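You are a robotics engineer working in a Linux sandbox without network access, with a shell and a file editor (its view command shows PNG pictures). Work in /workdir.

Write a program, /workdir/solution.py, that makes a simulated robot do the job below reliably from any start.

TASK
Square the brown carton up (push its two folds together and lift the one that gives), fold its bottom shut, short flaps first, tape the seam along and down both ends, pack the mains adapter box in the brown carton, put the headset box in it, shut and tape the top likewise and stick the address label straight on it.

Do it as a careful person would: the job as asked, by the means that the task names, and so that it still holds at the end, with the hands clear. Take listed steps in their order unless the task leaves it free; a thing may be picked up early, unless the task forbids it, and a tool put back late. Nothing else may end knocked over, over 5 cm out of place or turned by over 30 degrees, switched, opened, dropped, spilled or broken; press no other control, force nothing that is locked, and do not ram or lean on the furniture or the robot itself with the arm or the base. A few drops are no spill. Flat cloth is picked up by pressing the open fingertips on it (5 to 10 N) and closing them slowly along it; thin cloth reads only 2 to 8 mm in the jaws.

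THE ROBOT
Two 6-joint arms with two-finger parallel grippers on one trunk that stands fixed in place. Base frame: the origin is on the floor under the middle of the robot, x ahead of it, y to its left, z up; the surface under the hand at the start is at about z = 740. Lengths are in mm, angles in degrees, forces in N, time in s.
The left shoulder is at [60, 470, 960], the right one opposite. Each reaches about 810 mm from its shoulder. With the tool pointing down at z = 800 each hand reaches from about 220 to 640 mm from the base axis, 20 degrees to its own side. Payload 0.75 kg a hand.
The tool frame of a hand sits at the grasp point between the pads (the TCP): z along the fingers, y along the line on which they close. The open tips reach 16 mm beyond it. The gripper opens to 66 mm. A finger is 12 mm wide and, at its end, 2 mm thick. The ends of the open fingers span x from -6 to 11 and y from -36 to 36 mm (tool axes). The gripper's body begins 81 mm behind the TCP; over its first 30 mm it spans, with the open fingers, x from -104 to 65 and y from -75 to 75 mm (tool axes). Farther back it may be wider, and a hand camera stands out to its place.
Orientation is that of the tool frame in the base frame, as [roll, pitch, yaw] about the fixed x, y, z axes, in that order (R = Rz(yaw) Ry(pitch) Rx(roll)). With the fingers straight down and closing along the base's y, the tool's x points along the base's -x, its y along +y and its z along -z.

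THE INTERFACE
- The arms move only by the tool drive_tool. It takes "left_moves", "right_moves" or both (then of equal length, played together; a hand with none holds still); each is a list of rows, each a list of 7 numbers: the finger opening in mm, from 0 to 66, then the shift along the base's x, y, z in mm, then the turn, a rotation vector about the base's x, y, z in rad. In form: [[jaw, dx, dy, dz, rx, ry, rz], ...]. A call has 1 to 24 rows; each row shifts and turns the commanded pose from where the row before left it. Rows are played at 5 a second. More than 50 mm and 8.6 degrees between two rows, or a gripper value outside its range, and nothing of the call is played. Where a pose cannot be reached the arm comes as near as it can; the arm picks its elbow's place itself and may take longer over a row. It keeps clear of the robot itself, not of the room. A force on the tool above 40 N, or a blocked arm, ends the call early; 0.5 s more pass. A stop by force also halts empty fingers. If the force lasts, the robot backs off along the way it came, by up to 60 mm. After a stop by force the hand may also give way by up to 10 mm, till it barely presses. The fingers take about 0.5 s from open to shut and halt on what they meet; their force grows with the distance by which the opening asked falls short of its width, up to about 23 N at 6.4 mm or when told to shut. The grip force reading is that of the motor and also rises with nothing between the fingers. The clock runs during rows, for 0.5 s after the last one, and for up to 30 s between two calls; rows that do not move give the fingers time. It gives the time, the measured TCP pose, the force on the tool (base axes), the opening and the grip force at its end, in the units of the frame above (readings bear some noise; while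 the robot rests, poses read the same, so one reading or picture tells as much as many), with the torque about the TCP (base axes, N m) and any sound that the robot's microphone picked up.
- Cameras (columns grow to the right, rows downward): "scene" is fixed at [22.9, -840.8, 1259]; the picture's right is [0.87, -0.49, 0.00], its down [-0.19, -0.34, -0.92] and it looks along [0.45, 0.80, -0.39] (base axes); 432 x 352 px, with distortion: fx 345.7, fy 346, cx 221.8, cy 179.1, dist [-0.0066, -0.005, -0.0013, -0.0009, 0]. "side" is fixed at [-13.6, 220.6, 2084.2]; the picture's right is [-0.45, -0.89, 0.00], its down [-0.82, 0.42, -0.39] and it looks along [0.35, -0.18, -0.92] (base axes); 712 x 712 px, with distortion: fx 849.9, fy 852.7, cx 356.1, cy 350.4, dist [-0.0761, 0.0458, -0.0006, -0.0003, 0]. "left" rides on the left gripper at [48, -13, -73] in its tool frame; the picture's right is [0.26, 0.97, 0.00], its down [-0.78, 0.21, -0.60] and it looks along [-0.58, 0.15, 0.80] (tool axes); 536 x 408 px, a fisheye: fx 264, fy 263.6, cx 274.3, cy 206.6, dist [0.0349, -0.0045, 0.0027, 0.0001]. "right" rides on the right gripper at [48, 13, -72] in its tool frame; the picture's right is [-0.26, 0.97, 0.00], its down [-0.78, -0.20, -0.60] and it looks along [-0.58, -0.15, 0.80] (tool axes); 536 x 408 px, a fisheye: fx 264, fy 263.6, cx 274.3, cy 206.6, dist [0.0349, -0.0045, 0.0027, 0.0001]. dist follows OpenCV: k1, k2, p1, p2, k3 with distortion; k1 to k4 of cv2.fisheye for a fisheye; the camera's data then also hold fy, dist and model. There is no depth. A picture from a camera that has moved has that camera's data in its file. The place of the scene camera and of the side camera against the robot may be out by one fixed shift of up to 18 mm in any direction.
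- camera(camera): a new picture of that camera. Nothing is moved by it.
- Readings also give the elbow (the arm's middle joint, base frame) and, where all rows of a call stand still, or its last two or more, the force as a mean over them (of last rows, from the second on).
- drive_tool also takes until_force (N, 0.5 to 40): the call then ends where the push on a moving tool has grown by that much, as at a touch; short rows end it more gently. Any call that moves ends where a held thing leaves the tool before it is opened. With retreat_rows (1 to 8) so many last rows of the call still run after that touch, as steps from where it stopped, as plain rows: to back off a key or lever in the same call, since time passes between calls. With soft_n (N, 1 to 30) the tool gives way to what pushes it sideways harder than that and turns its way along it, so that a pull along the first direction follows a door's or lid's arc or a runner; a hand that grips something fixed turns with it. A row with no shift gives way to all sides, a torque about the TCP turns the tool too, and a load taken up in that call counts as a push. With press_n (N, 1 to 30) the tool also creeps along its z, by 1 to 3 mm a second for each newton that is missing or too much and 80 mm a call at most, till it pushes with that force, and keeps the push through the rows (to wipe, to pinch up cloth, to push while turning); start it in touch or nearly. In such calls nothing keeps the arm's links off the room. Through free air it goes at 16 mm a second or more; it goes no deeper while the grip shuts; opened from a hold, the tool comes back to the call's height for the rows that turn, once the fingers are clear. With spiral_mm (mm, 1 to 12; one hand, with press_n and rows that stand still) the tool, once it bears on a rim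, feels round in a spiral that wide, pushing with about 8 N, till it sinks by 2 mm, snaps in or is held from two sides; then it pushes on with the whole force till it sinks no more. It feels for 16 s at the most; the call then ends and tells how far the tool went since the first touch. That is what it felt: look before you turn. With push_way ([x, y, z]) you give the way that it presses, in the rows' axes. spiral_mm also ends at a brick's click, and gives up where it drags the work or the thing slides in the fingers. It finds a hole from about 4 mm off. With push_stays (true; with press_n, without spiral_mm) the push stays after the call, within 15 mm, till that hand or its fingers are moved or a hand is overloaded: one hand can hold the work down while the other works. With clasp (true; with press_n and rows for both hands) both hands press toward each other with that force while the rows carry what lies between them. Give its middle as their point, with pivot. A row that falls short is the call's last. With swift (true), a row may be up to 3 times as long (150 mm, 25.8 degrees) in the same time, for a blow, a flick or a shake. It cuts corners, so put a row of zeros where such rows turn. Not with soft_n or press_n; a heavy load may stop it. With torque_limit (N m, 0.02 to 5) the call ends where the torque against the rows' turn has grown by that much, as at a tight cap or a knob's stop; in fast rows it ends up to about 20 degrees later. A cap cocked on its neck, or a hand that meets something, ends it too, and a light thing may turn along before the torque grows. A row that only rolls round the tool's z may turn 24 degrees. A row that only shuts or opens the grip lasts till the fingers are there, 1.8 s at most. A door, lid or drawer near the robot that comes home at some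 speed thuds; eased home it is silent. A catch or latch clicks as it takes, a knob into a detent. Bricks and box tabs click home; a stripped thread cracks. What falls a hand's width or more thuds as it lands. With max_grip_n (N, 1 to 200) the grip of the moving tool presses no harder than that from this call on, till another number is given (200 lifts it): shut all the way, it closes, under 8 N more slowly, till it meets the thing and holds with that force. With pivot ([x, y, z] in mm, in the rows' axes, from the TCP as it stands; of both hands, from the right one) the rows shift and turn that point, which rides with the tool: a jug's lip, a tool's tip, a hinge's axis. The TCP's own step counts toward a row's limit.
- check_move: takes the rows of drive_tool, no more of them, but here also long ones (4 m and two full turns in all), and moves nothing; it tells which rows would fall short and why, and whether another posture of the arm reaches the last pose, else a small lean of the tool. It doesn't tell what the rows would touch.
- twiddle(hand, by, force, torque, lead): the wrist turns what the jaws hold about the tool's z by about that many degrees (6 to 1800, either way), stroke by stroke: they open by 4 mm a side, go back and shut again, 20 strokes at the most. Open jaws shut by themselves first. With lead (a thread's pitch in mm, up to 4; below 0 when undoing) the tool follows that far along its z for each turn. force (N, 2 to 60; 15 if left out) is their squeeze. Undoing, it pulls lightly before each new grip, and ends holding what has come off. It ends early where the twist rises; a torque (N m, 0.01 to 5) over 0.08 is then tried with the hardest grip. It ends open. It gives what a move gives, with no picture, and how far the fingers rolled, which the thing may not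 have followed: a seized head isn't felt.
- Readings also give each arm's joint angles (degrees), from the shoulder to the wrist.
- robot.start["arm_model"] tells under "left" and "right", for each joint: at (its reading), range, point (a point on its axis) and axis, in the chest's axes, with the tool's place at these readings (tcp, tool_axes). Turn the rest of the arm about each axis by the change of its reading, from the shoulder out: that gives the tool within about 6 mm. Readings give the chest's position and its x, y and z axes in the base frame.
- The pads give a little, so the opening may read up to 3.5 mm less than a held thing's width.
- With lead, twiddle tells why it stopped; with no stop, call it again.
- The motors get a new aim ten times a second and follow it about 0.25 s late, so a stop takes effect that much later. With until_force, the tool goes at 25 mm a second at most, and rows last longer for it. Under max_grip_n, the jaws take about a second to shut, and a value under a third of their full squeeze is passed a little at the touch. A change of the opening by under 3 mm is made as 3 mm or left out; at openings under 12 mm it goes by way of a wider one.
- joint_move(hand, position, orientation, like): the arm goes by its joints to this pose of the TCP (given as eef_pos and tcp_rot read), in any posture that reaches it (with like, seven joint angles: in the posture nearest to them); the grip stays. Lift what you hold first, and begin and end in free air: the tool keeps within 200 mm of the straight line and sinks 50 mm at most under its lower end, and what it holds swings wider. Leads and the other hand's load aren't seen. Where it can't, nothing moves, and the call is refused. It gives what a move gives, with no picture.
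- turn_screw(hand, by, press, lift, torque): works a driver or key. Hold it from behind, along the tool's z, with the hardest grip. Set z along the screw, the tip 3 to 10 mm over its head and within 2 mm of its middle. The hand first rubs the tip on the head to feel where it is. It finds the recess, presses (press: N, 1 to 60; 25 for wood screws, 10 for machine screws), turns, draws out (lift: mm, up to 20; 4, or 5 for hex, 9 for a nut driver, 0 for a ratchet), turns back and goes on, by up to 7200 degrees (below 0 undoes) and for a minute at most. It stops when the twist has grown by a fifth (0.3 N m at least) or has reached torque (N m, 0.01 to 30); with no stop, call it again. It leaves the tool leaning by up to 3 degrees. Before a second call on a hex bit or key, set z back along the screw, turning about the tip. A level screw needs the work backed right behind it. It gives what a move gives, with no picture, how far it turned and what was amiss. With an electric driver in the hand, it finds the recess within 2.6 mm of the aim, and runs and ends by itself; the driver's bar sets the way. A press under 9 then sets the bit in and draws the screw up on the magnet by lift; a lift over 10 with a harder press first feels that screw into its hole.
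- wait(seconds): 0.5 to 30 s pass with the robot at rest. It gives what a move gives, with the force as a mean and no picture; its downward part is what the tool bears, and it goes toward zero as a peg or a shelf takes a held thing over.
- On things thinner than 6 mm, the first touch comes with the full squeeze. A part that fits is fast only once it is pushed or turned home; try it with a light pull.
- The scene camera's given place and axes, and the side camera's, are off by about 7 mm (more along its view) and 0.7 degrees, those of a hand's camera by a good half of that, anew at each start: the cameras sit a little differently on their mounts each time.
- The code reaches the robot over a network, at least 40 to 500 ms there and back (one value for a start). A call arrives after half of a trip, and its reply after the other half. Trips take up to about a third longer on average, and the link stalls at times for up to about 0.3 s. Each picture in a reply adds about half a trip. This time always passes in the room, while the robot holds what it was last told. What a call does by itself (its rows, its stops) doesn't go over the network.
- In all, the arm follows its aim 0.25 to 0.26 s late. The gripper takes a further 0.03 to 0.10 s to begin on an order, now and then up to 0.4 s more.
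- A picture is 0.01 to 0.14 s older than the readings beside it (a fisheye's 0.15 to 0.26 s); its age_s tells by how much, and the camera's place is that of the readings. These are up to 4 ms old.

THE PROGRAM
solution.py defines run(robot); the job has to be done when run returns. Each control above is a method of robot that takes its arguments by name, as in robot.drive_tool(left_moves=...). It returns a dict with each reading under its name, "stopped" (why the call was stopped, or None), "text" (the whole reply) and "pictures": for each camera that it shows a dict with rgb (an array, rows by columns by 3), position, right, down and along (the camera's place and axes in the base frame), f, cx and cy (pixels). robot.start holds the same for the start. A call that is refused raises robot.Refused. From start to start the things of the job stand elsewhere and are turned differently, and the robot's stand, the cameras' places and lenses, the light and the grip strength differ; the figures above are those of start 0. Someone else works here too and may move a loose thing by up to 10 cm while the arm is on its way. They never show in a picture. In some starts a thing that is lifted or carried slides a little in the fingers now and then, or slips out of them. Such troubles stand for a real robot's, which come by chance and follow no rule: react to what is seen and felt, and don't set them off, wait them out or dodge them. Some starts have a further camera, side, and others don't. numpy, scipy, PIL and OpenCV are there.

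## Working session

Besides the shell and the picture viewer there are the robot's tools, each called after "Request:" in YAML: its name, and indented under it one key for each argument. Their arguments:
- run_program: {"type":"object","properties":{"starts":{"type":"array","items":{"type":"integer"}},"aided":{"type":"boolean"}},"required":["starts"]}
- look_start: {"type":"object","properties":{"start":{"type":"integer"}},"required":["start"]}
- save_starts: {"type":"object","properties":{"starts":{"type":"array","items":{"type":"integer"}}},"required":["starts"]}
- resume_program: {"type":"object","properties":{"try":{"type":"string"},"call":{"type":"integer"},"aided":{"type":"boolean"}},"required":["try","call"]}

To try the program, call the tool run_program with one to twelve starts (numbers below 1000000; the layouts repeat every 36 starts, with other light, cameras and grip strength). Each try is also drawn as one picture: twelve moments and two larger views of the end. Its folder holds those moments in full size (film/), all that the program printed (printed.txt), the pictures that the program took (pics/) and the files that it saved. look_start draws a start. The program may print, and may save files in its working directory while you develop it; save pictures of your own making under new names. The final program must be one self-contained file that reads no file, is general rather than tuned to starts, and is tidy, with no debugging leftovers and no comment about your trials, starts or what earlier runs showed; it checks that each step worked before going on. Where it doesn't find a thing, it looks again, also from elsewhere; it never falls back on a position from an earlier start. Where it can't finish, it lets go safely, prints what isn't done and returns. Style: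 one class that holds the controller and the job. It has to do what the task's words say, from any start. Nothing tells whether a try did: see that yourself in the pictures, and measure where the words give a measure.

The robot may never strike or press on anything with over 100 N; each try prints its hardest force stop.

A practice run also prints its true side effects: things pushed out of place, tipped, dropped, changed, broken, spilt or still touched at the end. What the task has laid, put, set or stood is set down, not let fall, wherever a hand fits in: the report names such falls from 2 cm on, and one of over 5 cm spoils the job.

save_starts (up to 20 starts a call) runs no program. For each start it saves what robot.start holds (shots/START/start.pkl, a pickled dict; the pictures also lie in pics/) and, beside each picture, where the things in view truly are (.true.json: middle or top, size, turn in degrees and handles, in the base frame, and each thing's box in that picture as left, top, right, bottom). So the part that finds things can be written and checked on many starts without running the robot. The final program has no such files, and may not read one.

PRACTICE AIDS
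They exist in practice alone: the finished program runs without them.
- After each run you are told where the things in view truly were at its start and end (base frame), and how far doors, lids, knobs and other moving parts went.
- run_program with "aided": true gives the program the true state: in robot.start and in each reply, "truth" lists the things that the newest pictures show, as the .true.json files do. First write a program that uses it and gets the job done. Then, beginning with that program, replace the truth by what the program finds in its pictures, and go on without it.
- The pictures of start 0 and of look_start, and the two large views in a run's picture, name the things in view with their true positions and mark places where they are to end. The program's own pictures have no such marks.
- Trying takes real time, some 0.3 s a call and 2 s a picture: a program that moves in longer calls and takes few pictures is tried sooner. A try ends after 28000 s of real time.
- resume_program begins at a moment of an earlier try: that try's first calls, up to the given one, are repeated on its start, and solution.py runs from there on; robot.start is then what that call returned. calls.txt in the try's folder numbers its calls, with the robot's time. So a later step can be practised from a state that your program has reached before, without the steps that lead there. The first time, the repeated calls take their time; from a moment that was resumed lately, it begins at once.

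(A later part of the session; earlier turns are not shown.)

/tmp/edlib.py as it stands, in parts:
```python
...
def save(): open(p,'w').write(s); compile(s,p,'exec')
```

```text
truly, parts that move: brown carton back bottom flap turns from 90 (shut) to 0 (open) degrees: 0 at the start, 0 to 90.3 on the way, 90 at the end; brown carton back wall turns from 90 (shut) to 0 (open) degrees: 178 at the start, 56.2 to 178 on the way, 88.1 at the end; brown carton right bottom flap turns from 90 (shut) to 0 (open) degrees: -0 at the start, -0 to 106.2 on the way, 89.7 at the end; brown carton front bottom flap turns from 90 (shut) to 0 (open) degrees: 0 at the start, -10.8 to 90.3 on the way, 90 at the end; brown carton back top flap turns from 90 (shut) to 0 (open) degrees: 0 at the start, -19.7 to 90.3 on the way, 90.2 at the end; brown carton left bottom flap turns from 90 (shut) to 0 (open) degrees: 0 at the start, 0 to 105.5 on the way, 89.7 at the end; brown carton left wall turns from 90 (shut) to 0 (open) degrees: 2 at the start, 2 to 123.8 on the way, 91.9 at the end; brown carton front top flap turns from 90 (shut) to 0 (open) degrees: 0 at the start, -10.4 to 90.3 on the way, 90.2 at the end
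The job is done.

start 395: the program ran to its end; ended at 926 s after 423 calls; force stops 0; side effects: none; picture: runs/109_start395/film.png
truly, at the start (base frame, mm): brown carton middle [280.0, -78.0, 742.0], turned -63.0 degrees; mains adapter box middle [240.0, 166.0, 758.0], turned 102.0 degrees; brown carton inside top [240.0, -98.0, 818.0], turned -63.0 degrees; headset box middle [332.0, 241.0, 756.0], turned -96.0 degrees; address label middle [426.0, 222.0, 815.0], turned -81.0 degrees; label feeder middle [452.0, 226.0, 777.0], turned -81.0 degrees; brown carton left wall middle [264.0, -47.0, 748.0], turned to 2.0 degrees (shut 90.0, open 0.0); brown carton left top flap middle [339.0, -8.0, 748.0], turned to 0.0 degrees (shut 90.0, open 0.0); brown carton left bottom flap middle [188.0, -86.0, 748.0], turned to 0.0 degrees (shut 90.0, open 0.0); brown carton front top flap middle [359.0, -37.0, 742.0], turned to 0.0 degrees (shut 90.0, open 0.0); brown carton front bottom flap middle [201.0, -119.0, 742.0], turned to 0.0 degrees (shut 90.0, open 0.0); brown carton back wall middle [349.0, -211.0, 751.0], turned to 178.0 degrees (shut 90.0, open 0.0); brown carton back top flap middle [428.0, -170.0, 751.0], turned to 0.0 degrees (shut 90.0, open 0.0); brown carton back bottom flap middle [270.0, -252.0, 751.0], turned to 0.0 degrees (shut 90.0, open 0.0); blue tape gun middle [361.0, -417.0, 769.0], turned 9.0 degrees; leaflet middle [672.0, -54.0, 873.0], turned -87.0 degrees
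truly, at the end (base frame, mm): brown carton middle [423.0, -43.0, 792.0], turned -43.0 degrees; mains adapter box middle [403.0, -127.0, 765.0], turned -44.0 degrees; brown carton inside top [370.0, -98.0, 748.0], turned -43.0 degrees; headset box middle [326.0, -59.0, 763.0], turned 140.0 degrees; address label middle [353.0, -119.0, 845.0], turned -133.0 degrees; brown carton back top flap middle [340.0, -123.0, 843.0], turned to 90.2 degrees (shut 90.0, open 0.0); brown carton right top flap middle [423.0, -146.0, 839.0], turned to 89.9 degrees (shut 90.0, open 0.0); brown carton back wall middle [314.0, -151.0, 792.0], turned to 88.1 degrees (shut 90.0, open 0.0); blue tape gun middle [354.0, -409.0, 769.0], turned 24.0 degrees; label feeder middle [452.0, 226.0, 777.0], turned -80.0 degrees; brown carton front top flap middle [397.0, -70.0, 843.0], turned to 90.2 degrees (shut 90.0, open 0.0); brown carton right wall middle [450.0, -174.0, 792.0], turned to 91.9 degrees (shut 90.0, open 0.0); brown carton left top flap middle [314.0, -47.0, 839.0], turned to 89.9 degrees (shut 90.0, open 0.0); brown carton back bottom flap middle [340.0, -123.0, 742.0], turned to 90.0 degrees (shut 90.0, open 0.0); brown carton left wall middle [287.0, -20.0, 792.0], turned to 91.9 degrees (shut 90.0, open 0.0); brown carton front bottom flap middle [397.0, -70.0, 742.0], turned to 90.0 degrees (shut 90.0, open 0.0)
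truly, parts that move: brown carton left wall turns from 90 (shut) to 0 (open) degrees: 2 at the start, 2 to 125 on the way, 91.9 at the end; brown carton left top flap turns from 90 (shut) to 0 (open) degrees: 0 at the start, 0 to 106.9 on the way, 89.9 at the end; brown carton left bottom flap turns from 90 (shut) to 0 (open) degrees: 0 at the start, -0.2 to 102.7 on the way, 89.7 at the end; brown carton front top flap turns from 90 (shut) to 0 (open) degrees: 0 at the start, -10.2 to 90.3 on the way, 90.2 at the end; brown carton front bottom flap turns from 90 (shut) to 0 (open) degrees: 0 at the start, -12.6 to 90.3 on the way, 90 at the end; brown carton back wall turns from 90 (shut) to 0 (open) degrees: 178 at the start, 55 to 178 on the way, 88.1 at the end; brown carton back top flap turns from 90 (shut) to 0 (open) degrees: 0 at the start, -19.8 to 90.3 on the way, 90.2 at the end; brown carton back bottom flap turns from 90 (shut) to 0 (open) degrees: 0 at the start, -0.6 to 90.3 on the way, 90 at the end
The job is done.
```

```bash
cd /workdir; cat > /tmp/sheet.py <<'E'
from PIL import Image, ImageDraw
import glob,os,re
S=[360,365,368,371,375,377,379,380,382,386,392,395]
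def pairs(s):
    n=lambda f:int(os.path.basename(f)[:3])
    L=[n(f) for f in sorted(glob.glob(f'runs/109_start{s}/pics/*_left.png'))]; R=[n(f) for f in sorted(glob.glob(f'runs/109_start{s}/pics/*_right.png'))]
    P=[l for l in L if l+1 in R]
    # the looks that follow a tape run come after a series of right-hand pictures
    after=[p for p in P if p>150 and len([r for r in R if max(l for l in L if l<p)+1<r<p])>=3]
    return P[-1],after
for tag in('top','bottom'):
    W,H=335,255
    im=Image.new('RGB',(W*6,H*4))
    for i,s in enumerate(S):
        last,after=pairs(s); k=last if tag=='top' else after[0]
        for j,h in enumerate(('left','right')):
            p=Image.open(f'runs/109_start{s}/pics/{k+j:03d}_{h}.png').convert('RGB').crop((100,0,435,255))
            ImageDraw.Draw(p).text((5,5),f'{s} {k+j} {h}',fill=(255,0,0))
            im.paste(p,(((i%3)*2+j)*W,(i//3)*H))
    im.save(f'view/{tag}109.png')
E
python3 /tmp/sheet.py
```

```text
(no output)
```

View /workdir/view/top109.png

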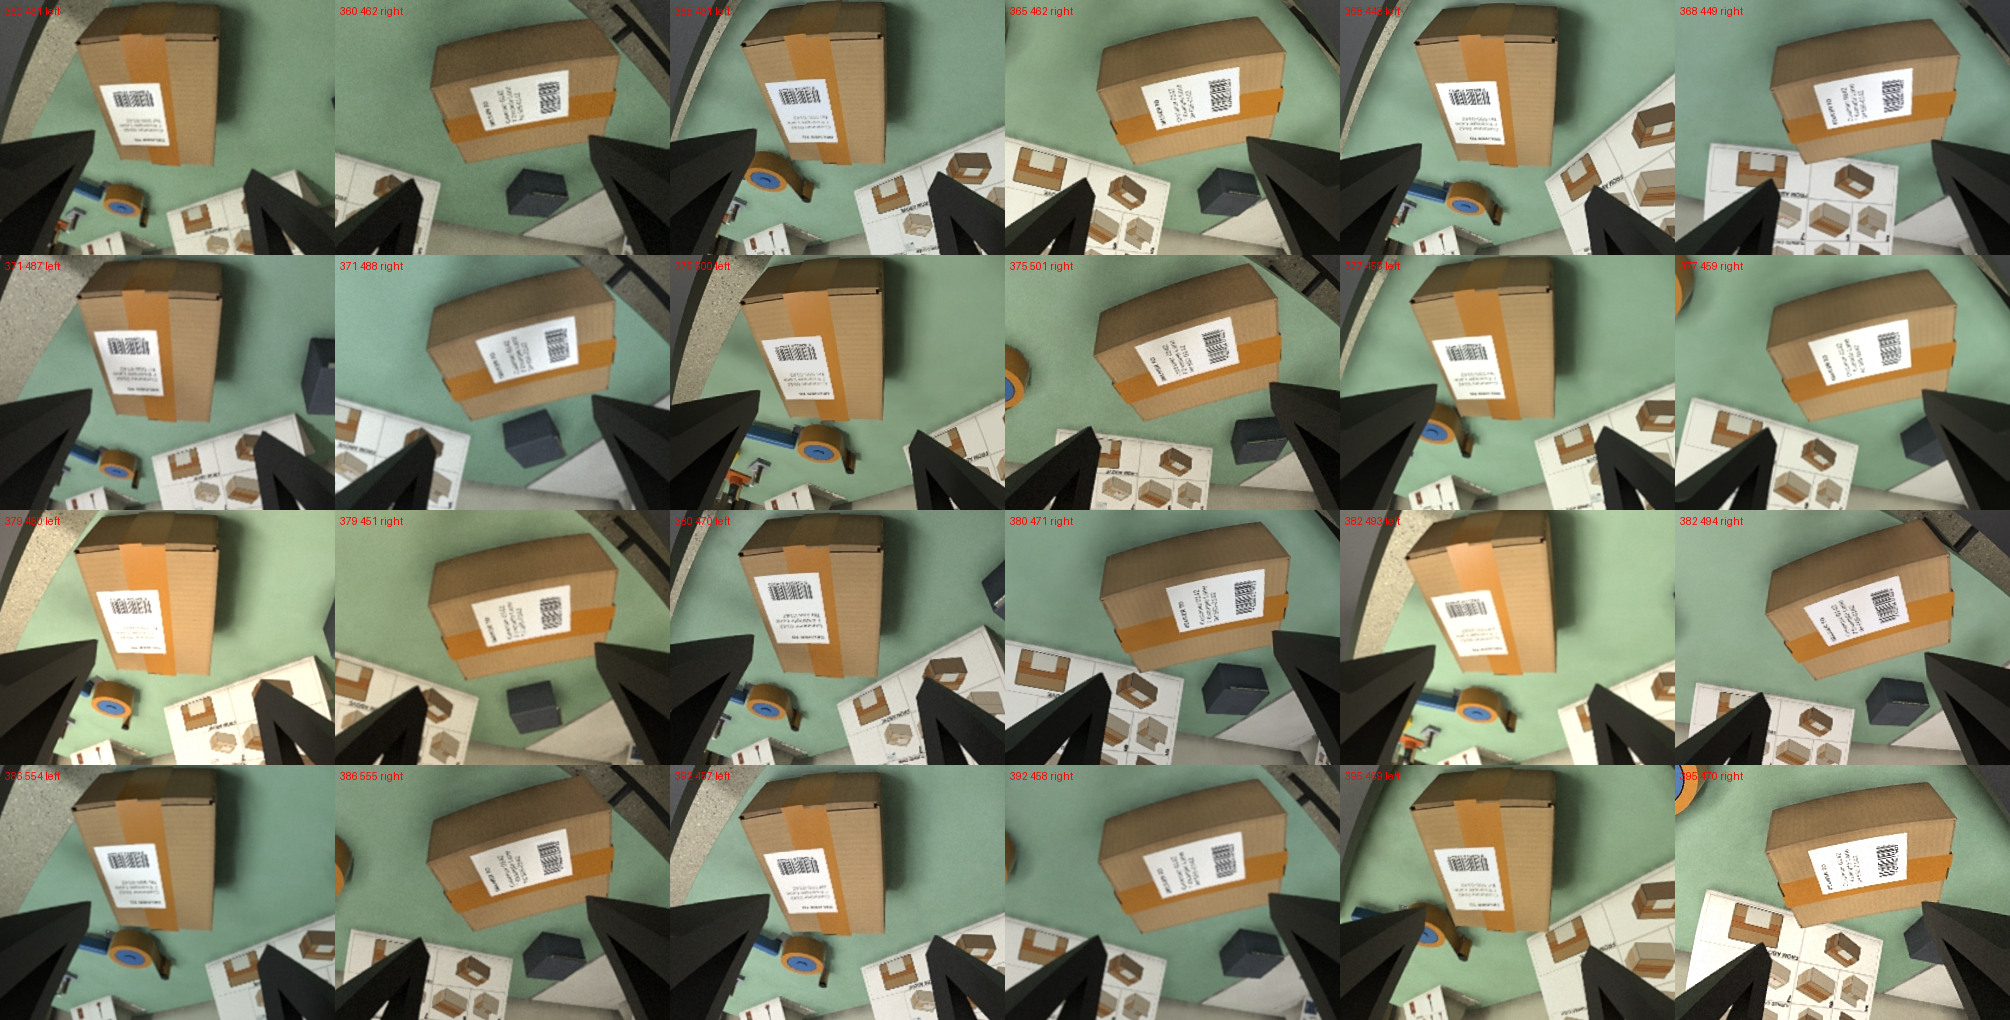

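View /workdir/view/bottom109.png

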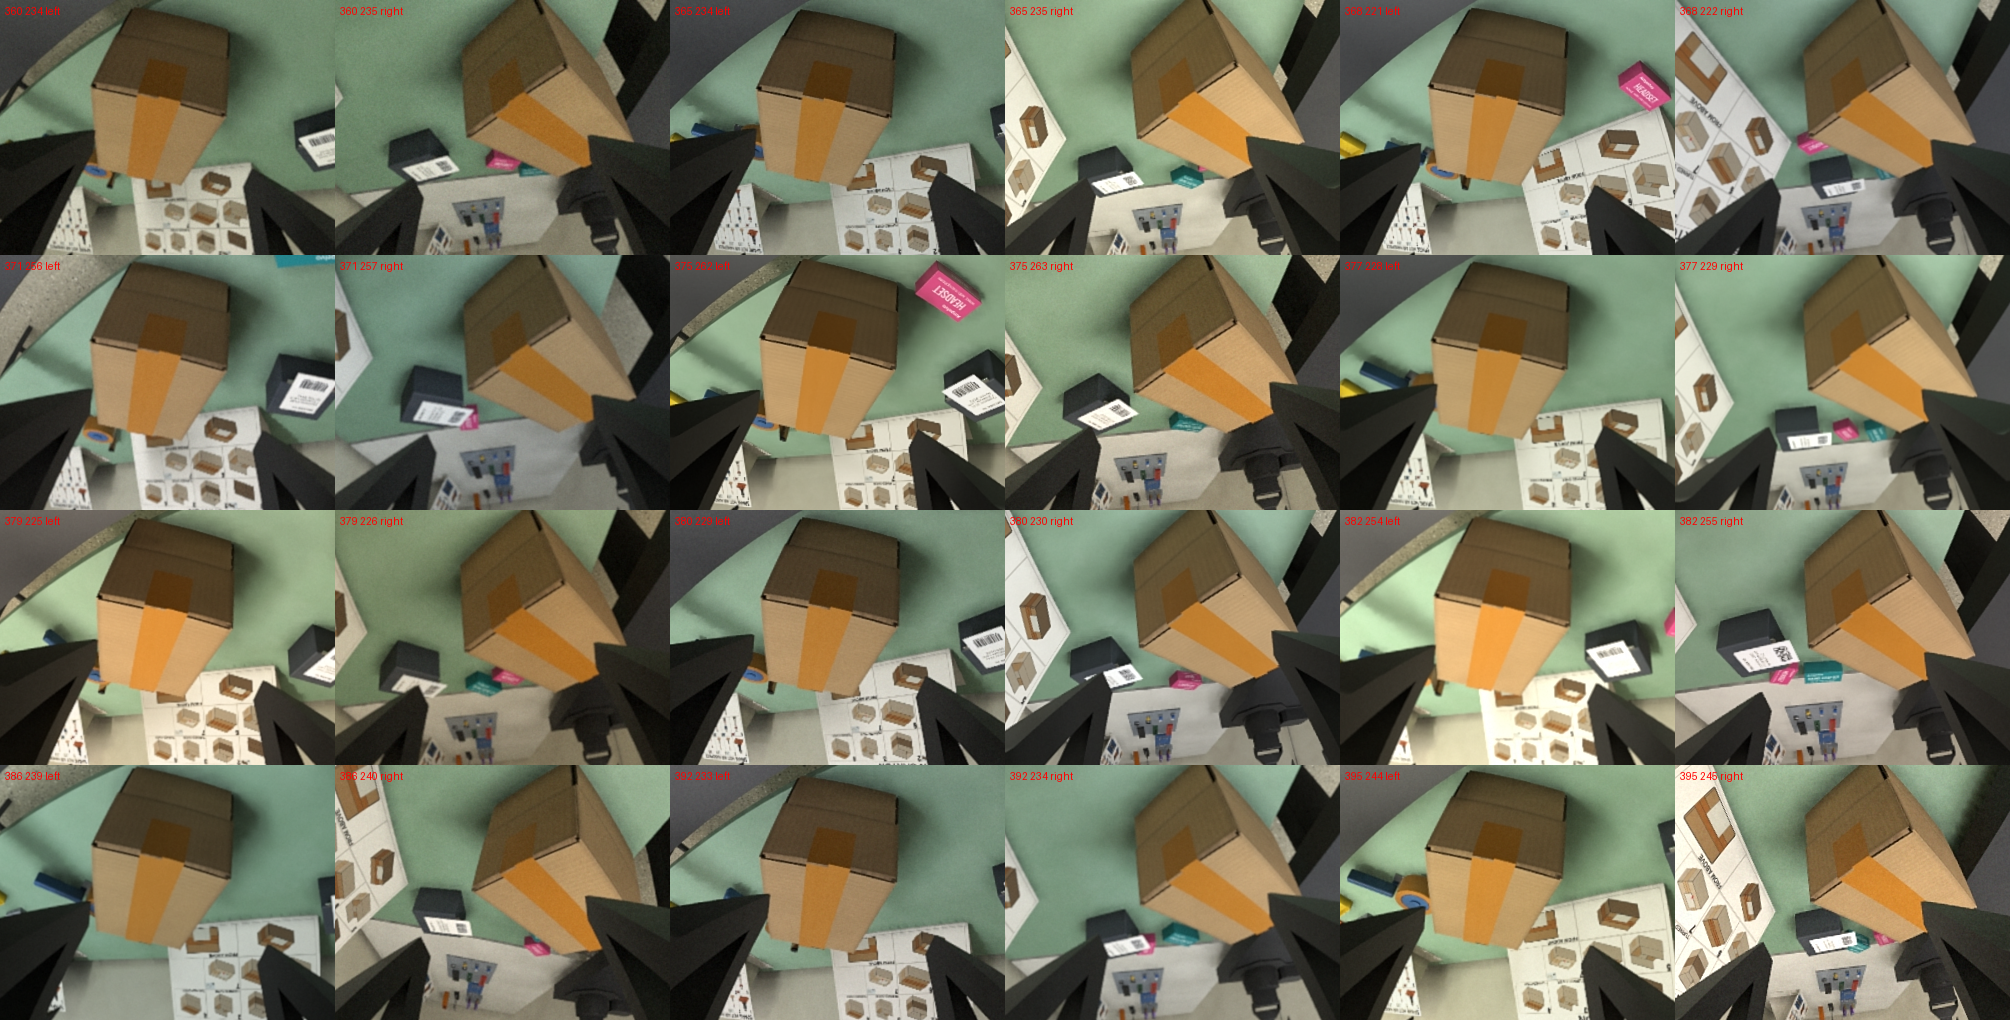

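```bash
cd /workdir && cmp solution.py src/main_108.py && echo SAME && python3 -m py_compile solution.py && echo OK && wc -l solution.py && grep -nE "open\(|pickle|truth|imwrite|np\.save|np\.load" solution.py | head; cat /tmp/sheet.py 2>/dev/null | head -60
```

```text
SAME
OK
1869 solution.py
from PIL import Image, ImageDraw
import glob,os,re
S=[360,365,368,371,375,377,379,380,382,386,392,395]
def pairs(s):
    n=lambda f:int(os.path.basename(f)[:3])
    L=[n(f) for f in sorted(glob.glob(f'runs/109_start{s}/pics/*_left.png'))]; R=[n(f) for f in sorted(glob.glob(f'runs/109_start{s}/pics/*_right.png'))]
    P=[l for l in L if l+1 in R]
    # the looks that follow a tape run come after a series of right-hand pictures
    after=[p for p in P if p>150 and len([r for r in R if max(l for l in L if l<p)+1<r<p])>=3]
    return P[-1],after
for tag in('top','bottom'):
    W,H=335,255
    im=Image.new('RGB',(W*6,H*4))
    for i,s in enumerate(S):
        last,after=pairs(s); k=last if tag=='top' else after[0]
        for j,h in enumerate(('left','right')):
            p=Image.open(f'runs/109_start{s}/pics/{k+j:03d}_{h}.png').convert('RGB').crop((100,0,435,255))
            ImageDraw.Draw(p).text((5,5),f'{s} {k+j} {h}',fill=(255,0,0))
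            im.paste(p,(((i%3)*2+j)*W,(i//3)*H))
    im.save(f'view/{tag}109.png')
```

```bash
cd /workdir && sed -e "s/for tag in('top','bottom'):/for tag in('toptape',):/" -e "s/k=last if tag=='top' else after\[0\]/k=[a for a in after if a!=last][-1]; print(s,last,after)/" /tmp/sheet.py > /tmp/sheet2.py && python3 /tmp/sheet2.py
```

```text
360 461 [234, 432]
365 461 [234, 432]
368 448 [221]
371 487 [256, 458]
375 500 [262, 458]
377 458 [228, 428]
379 450 [225, 418]
380 470 [229]
382 493 [254, 451]
386 554 [239, 437, 525]
392 457 [233, 427]
395 469 [244, 439]
```

View /workdir/view/toptape109.png

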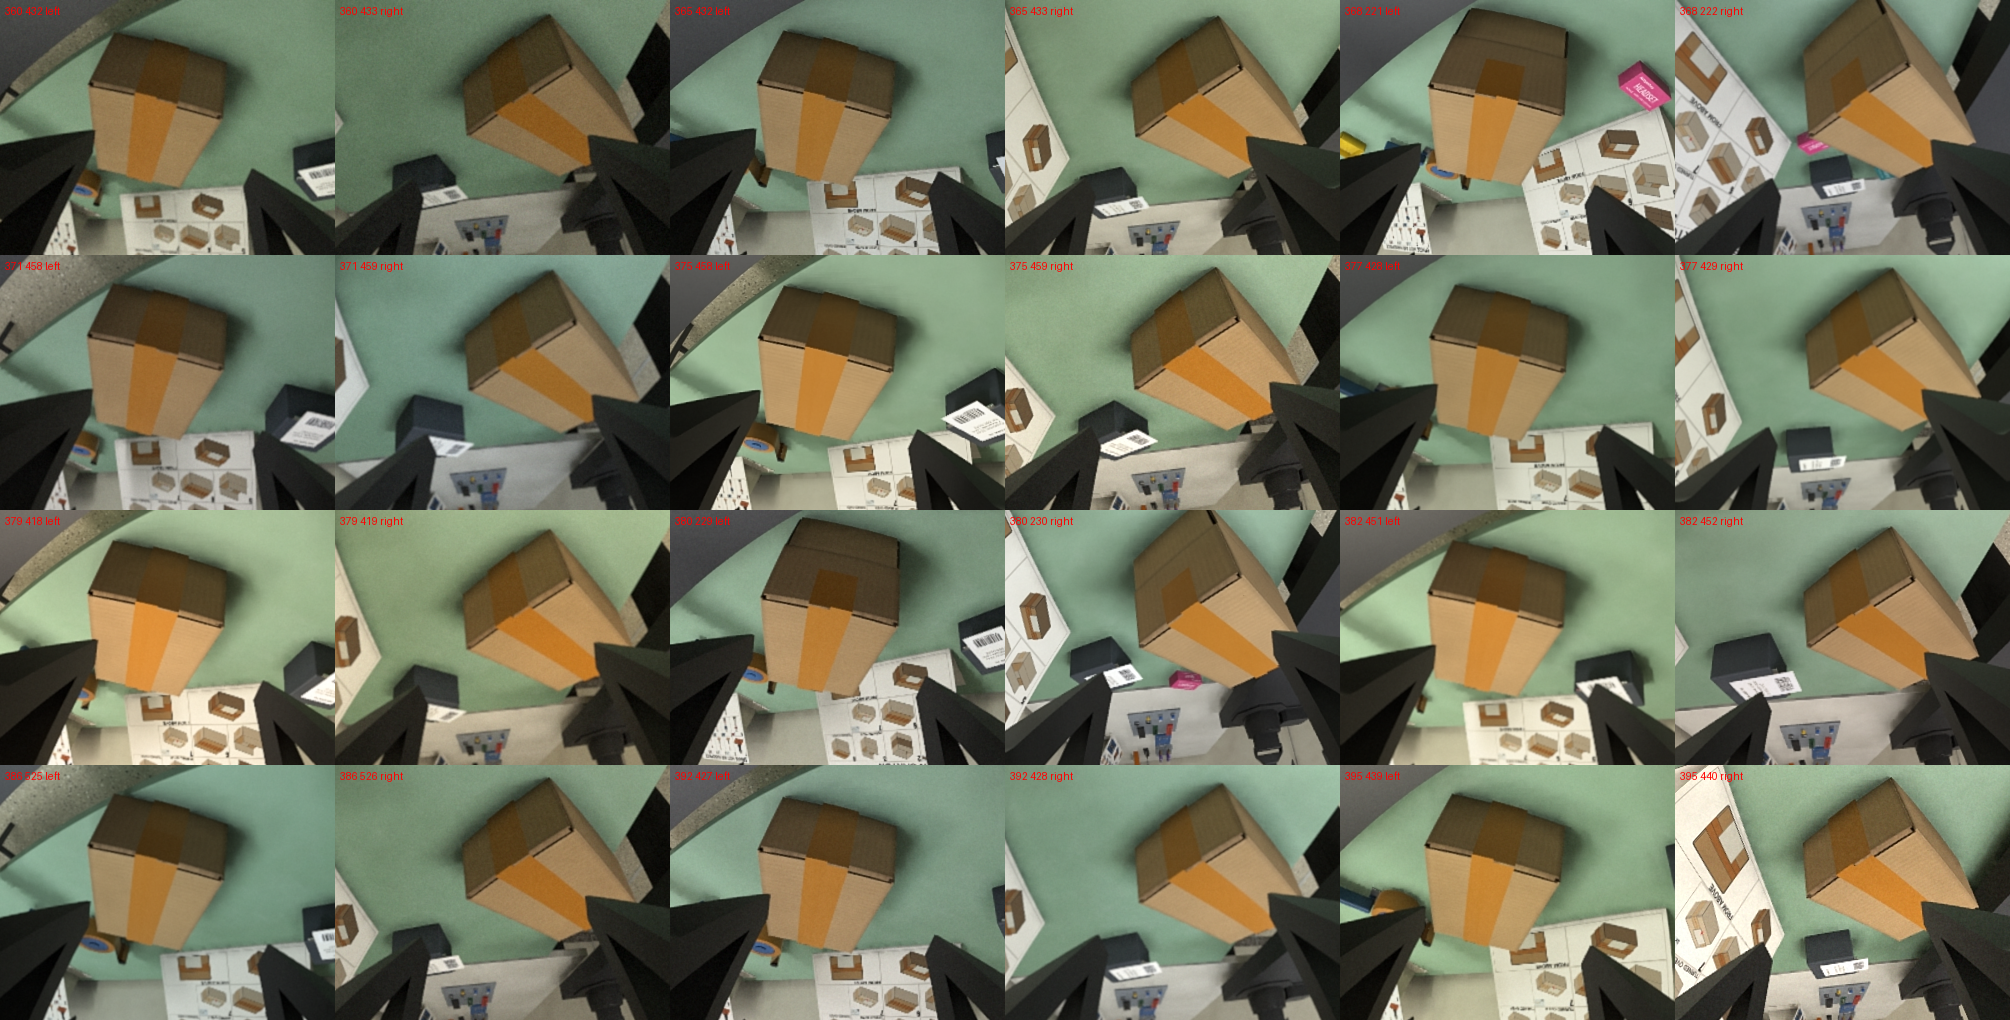

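```bash
cd /workdir && python3 - <<'E'
from PIL import Image, ImageDraw
import glob,os
W,H=335,255
im=Image.new('RGB',(W*6,H*2))
for i,s in enumerate((368,380)):
    n=lambda f:int(os.path.basename(f)[:3])
    L=[n(f) for f in sorted(glob.glob(f'runs/109_start{s}/pics/*_left.png'))]; R=[n(f) for f in sorted(glob.glob(f'runs/109_start{s}/pics/*_right.png'))]
    P=[l for l in L if l+1 in R]
    print(s,P[-6:])
    for c,k in enumerate(P[-3:]):
        for j,h in enumerate(('left','right')):
            p=Image.open(f'runs/109_start{s}/pics/{k+j:03d}_{h}.png').convert('RGB').crop((100,0,435,255))
            ImageDraw.Draw(p).text((5,5),f'{s} {k+j} {h}',fill=(255,0,0))
            im.paste(p,((c*2+j)*W,i*H))
im.save('view/toptape109b.png')
E
```

```text
368 [261, 288, 314, 318, 327, 448]
380 [322, 326, 335, 431, 439, 470]
```

View /workdir/view/toptape109b.png

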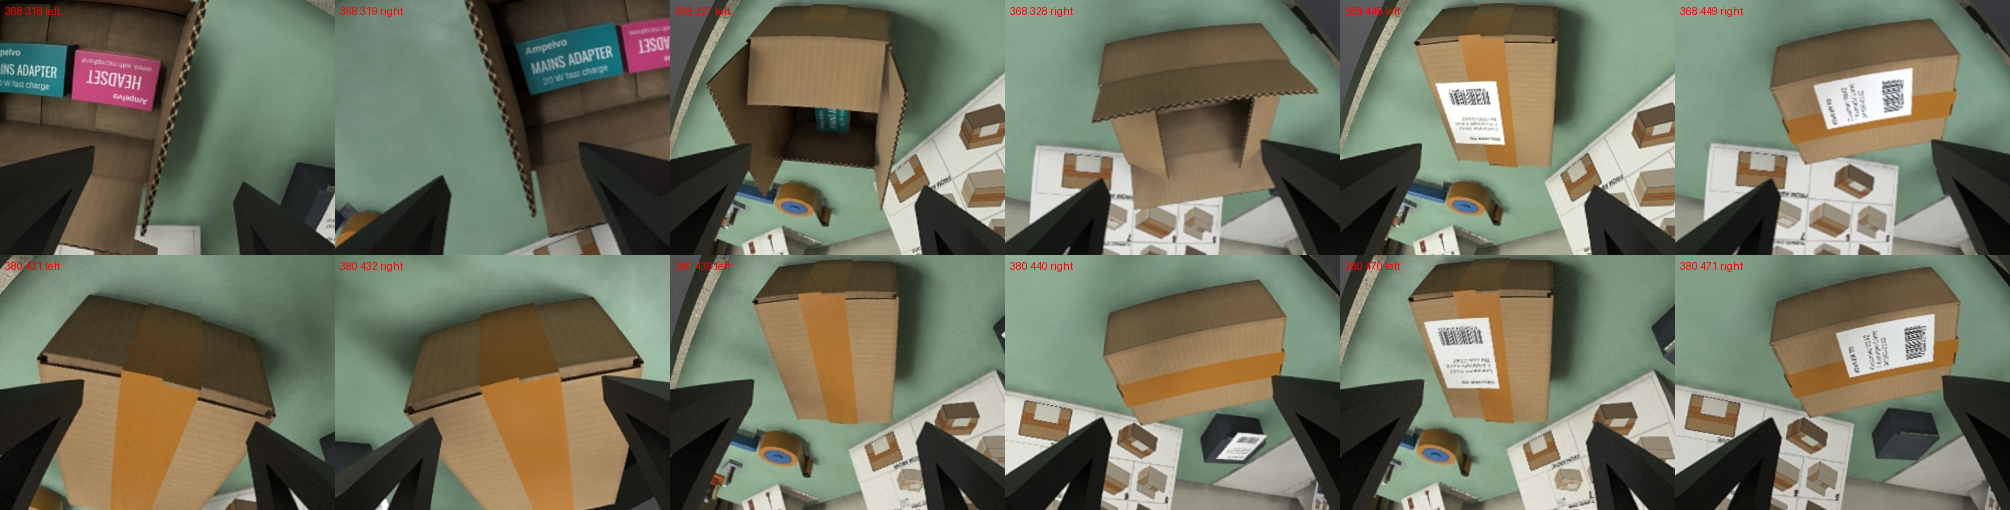

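```bash
cd /workdir && python3 - <<'E'
from PIL import Image, ImageDraw
import glob,os
fs=[f for f in sorted(glob.glob('runs/109_start368/pics/*.png')) if 400<=int(os.path.basename(f)[:3])<=430 and f.endswith(('left.png','right.png'))]
print([os.path.basename(f) for f in fs])
W,H=335,255
im=Image.new('RGB',(W*6,H*((len(fs)+5)//6)))
for i,f in enumerate(fs):
    p=Image.open(f).convert('RGB').crop((100,0,435,255))
    ImageDraw.Draw(p).text((5,5),os.path.basename(f),fill=(255,0,0))
    im.paste(p,((i%6)*W,(i//6)*H))
im.save('view/toptape109c.png')
E
cmp solution.py src/main_108.py
```

```text
['414_right.png', '418_left.png', '420_right.png', '425_left.png']
```

View /workdir/view/toptape109c.png

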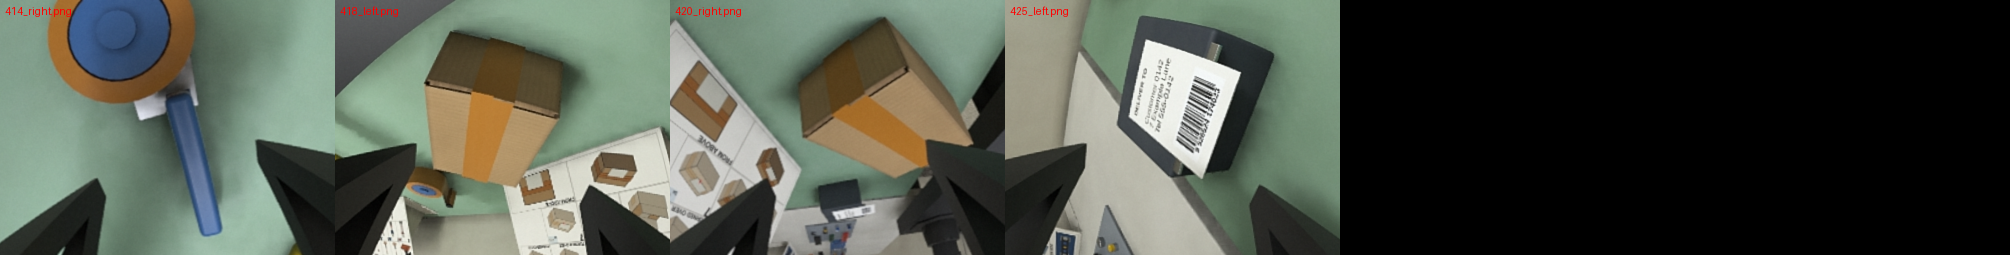

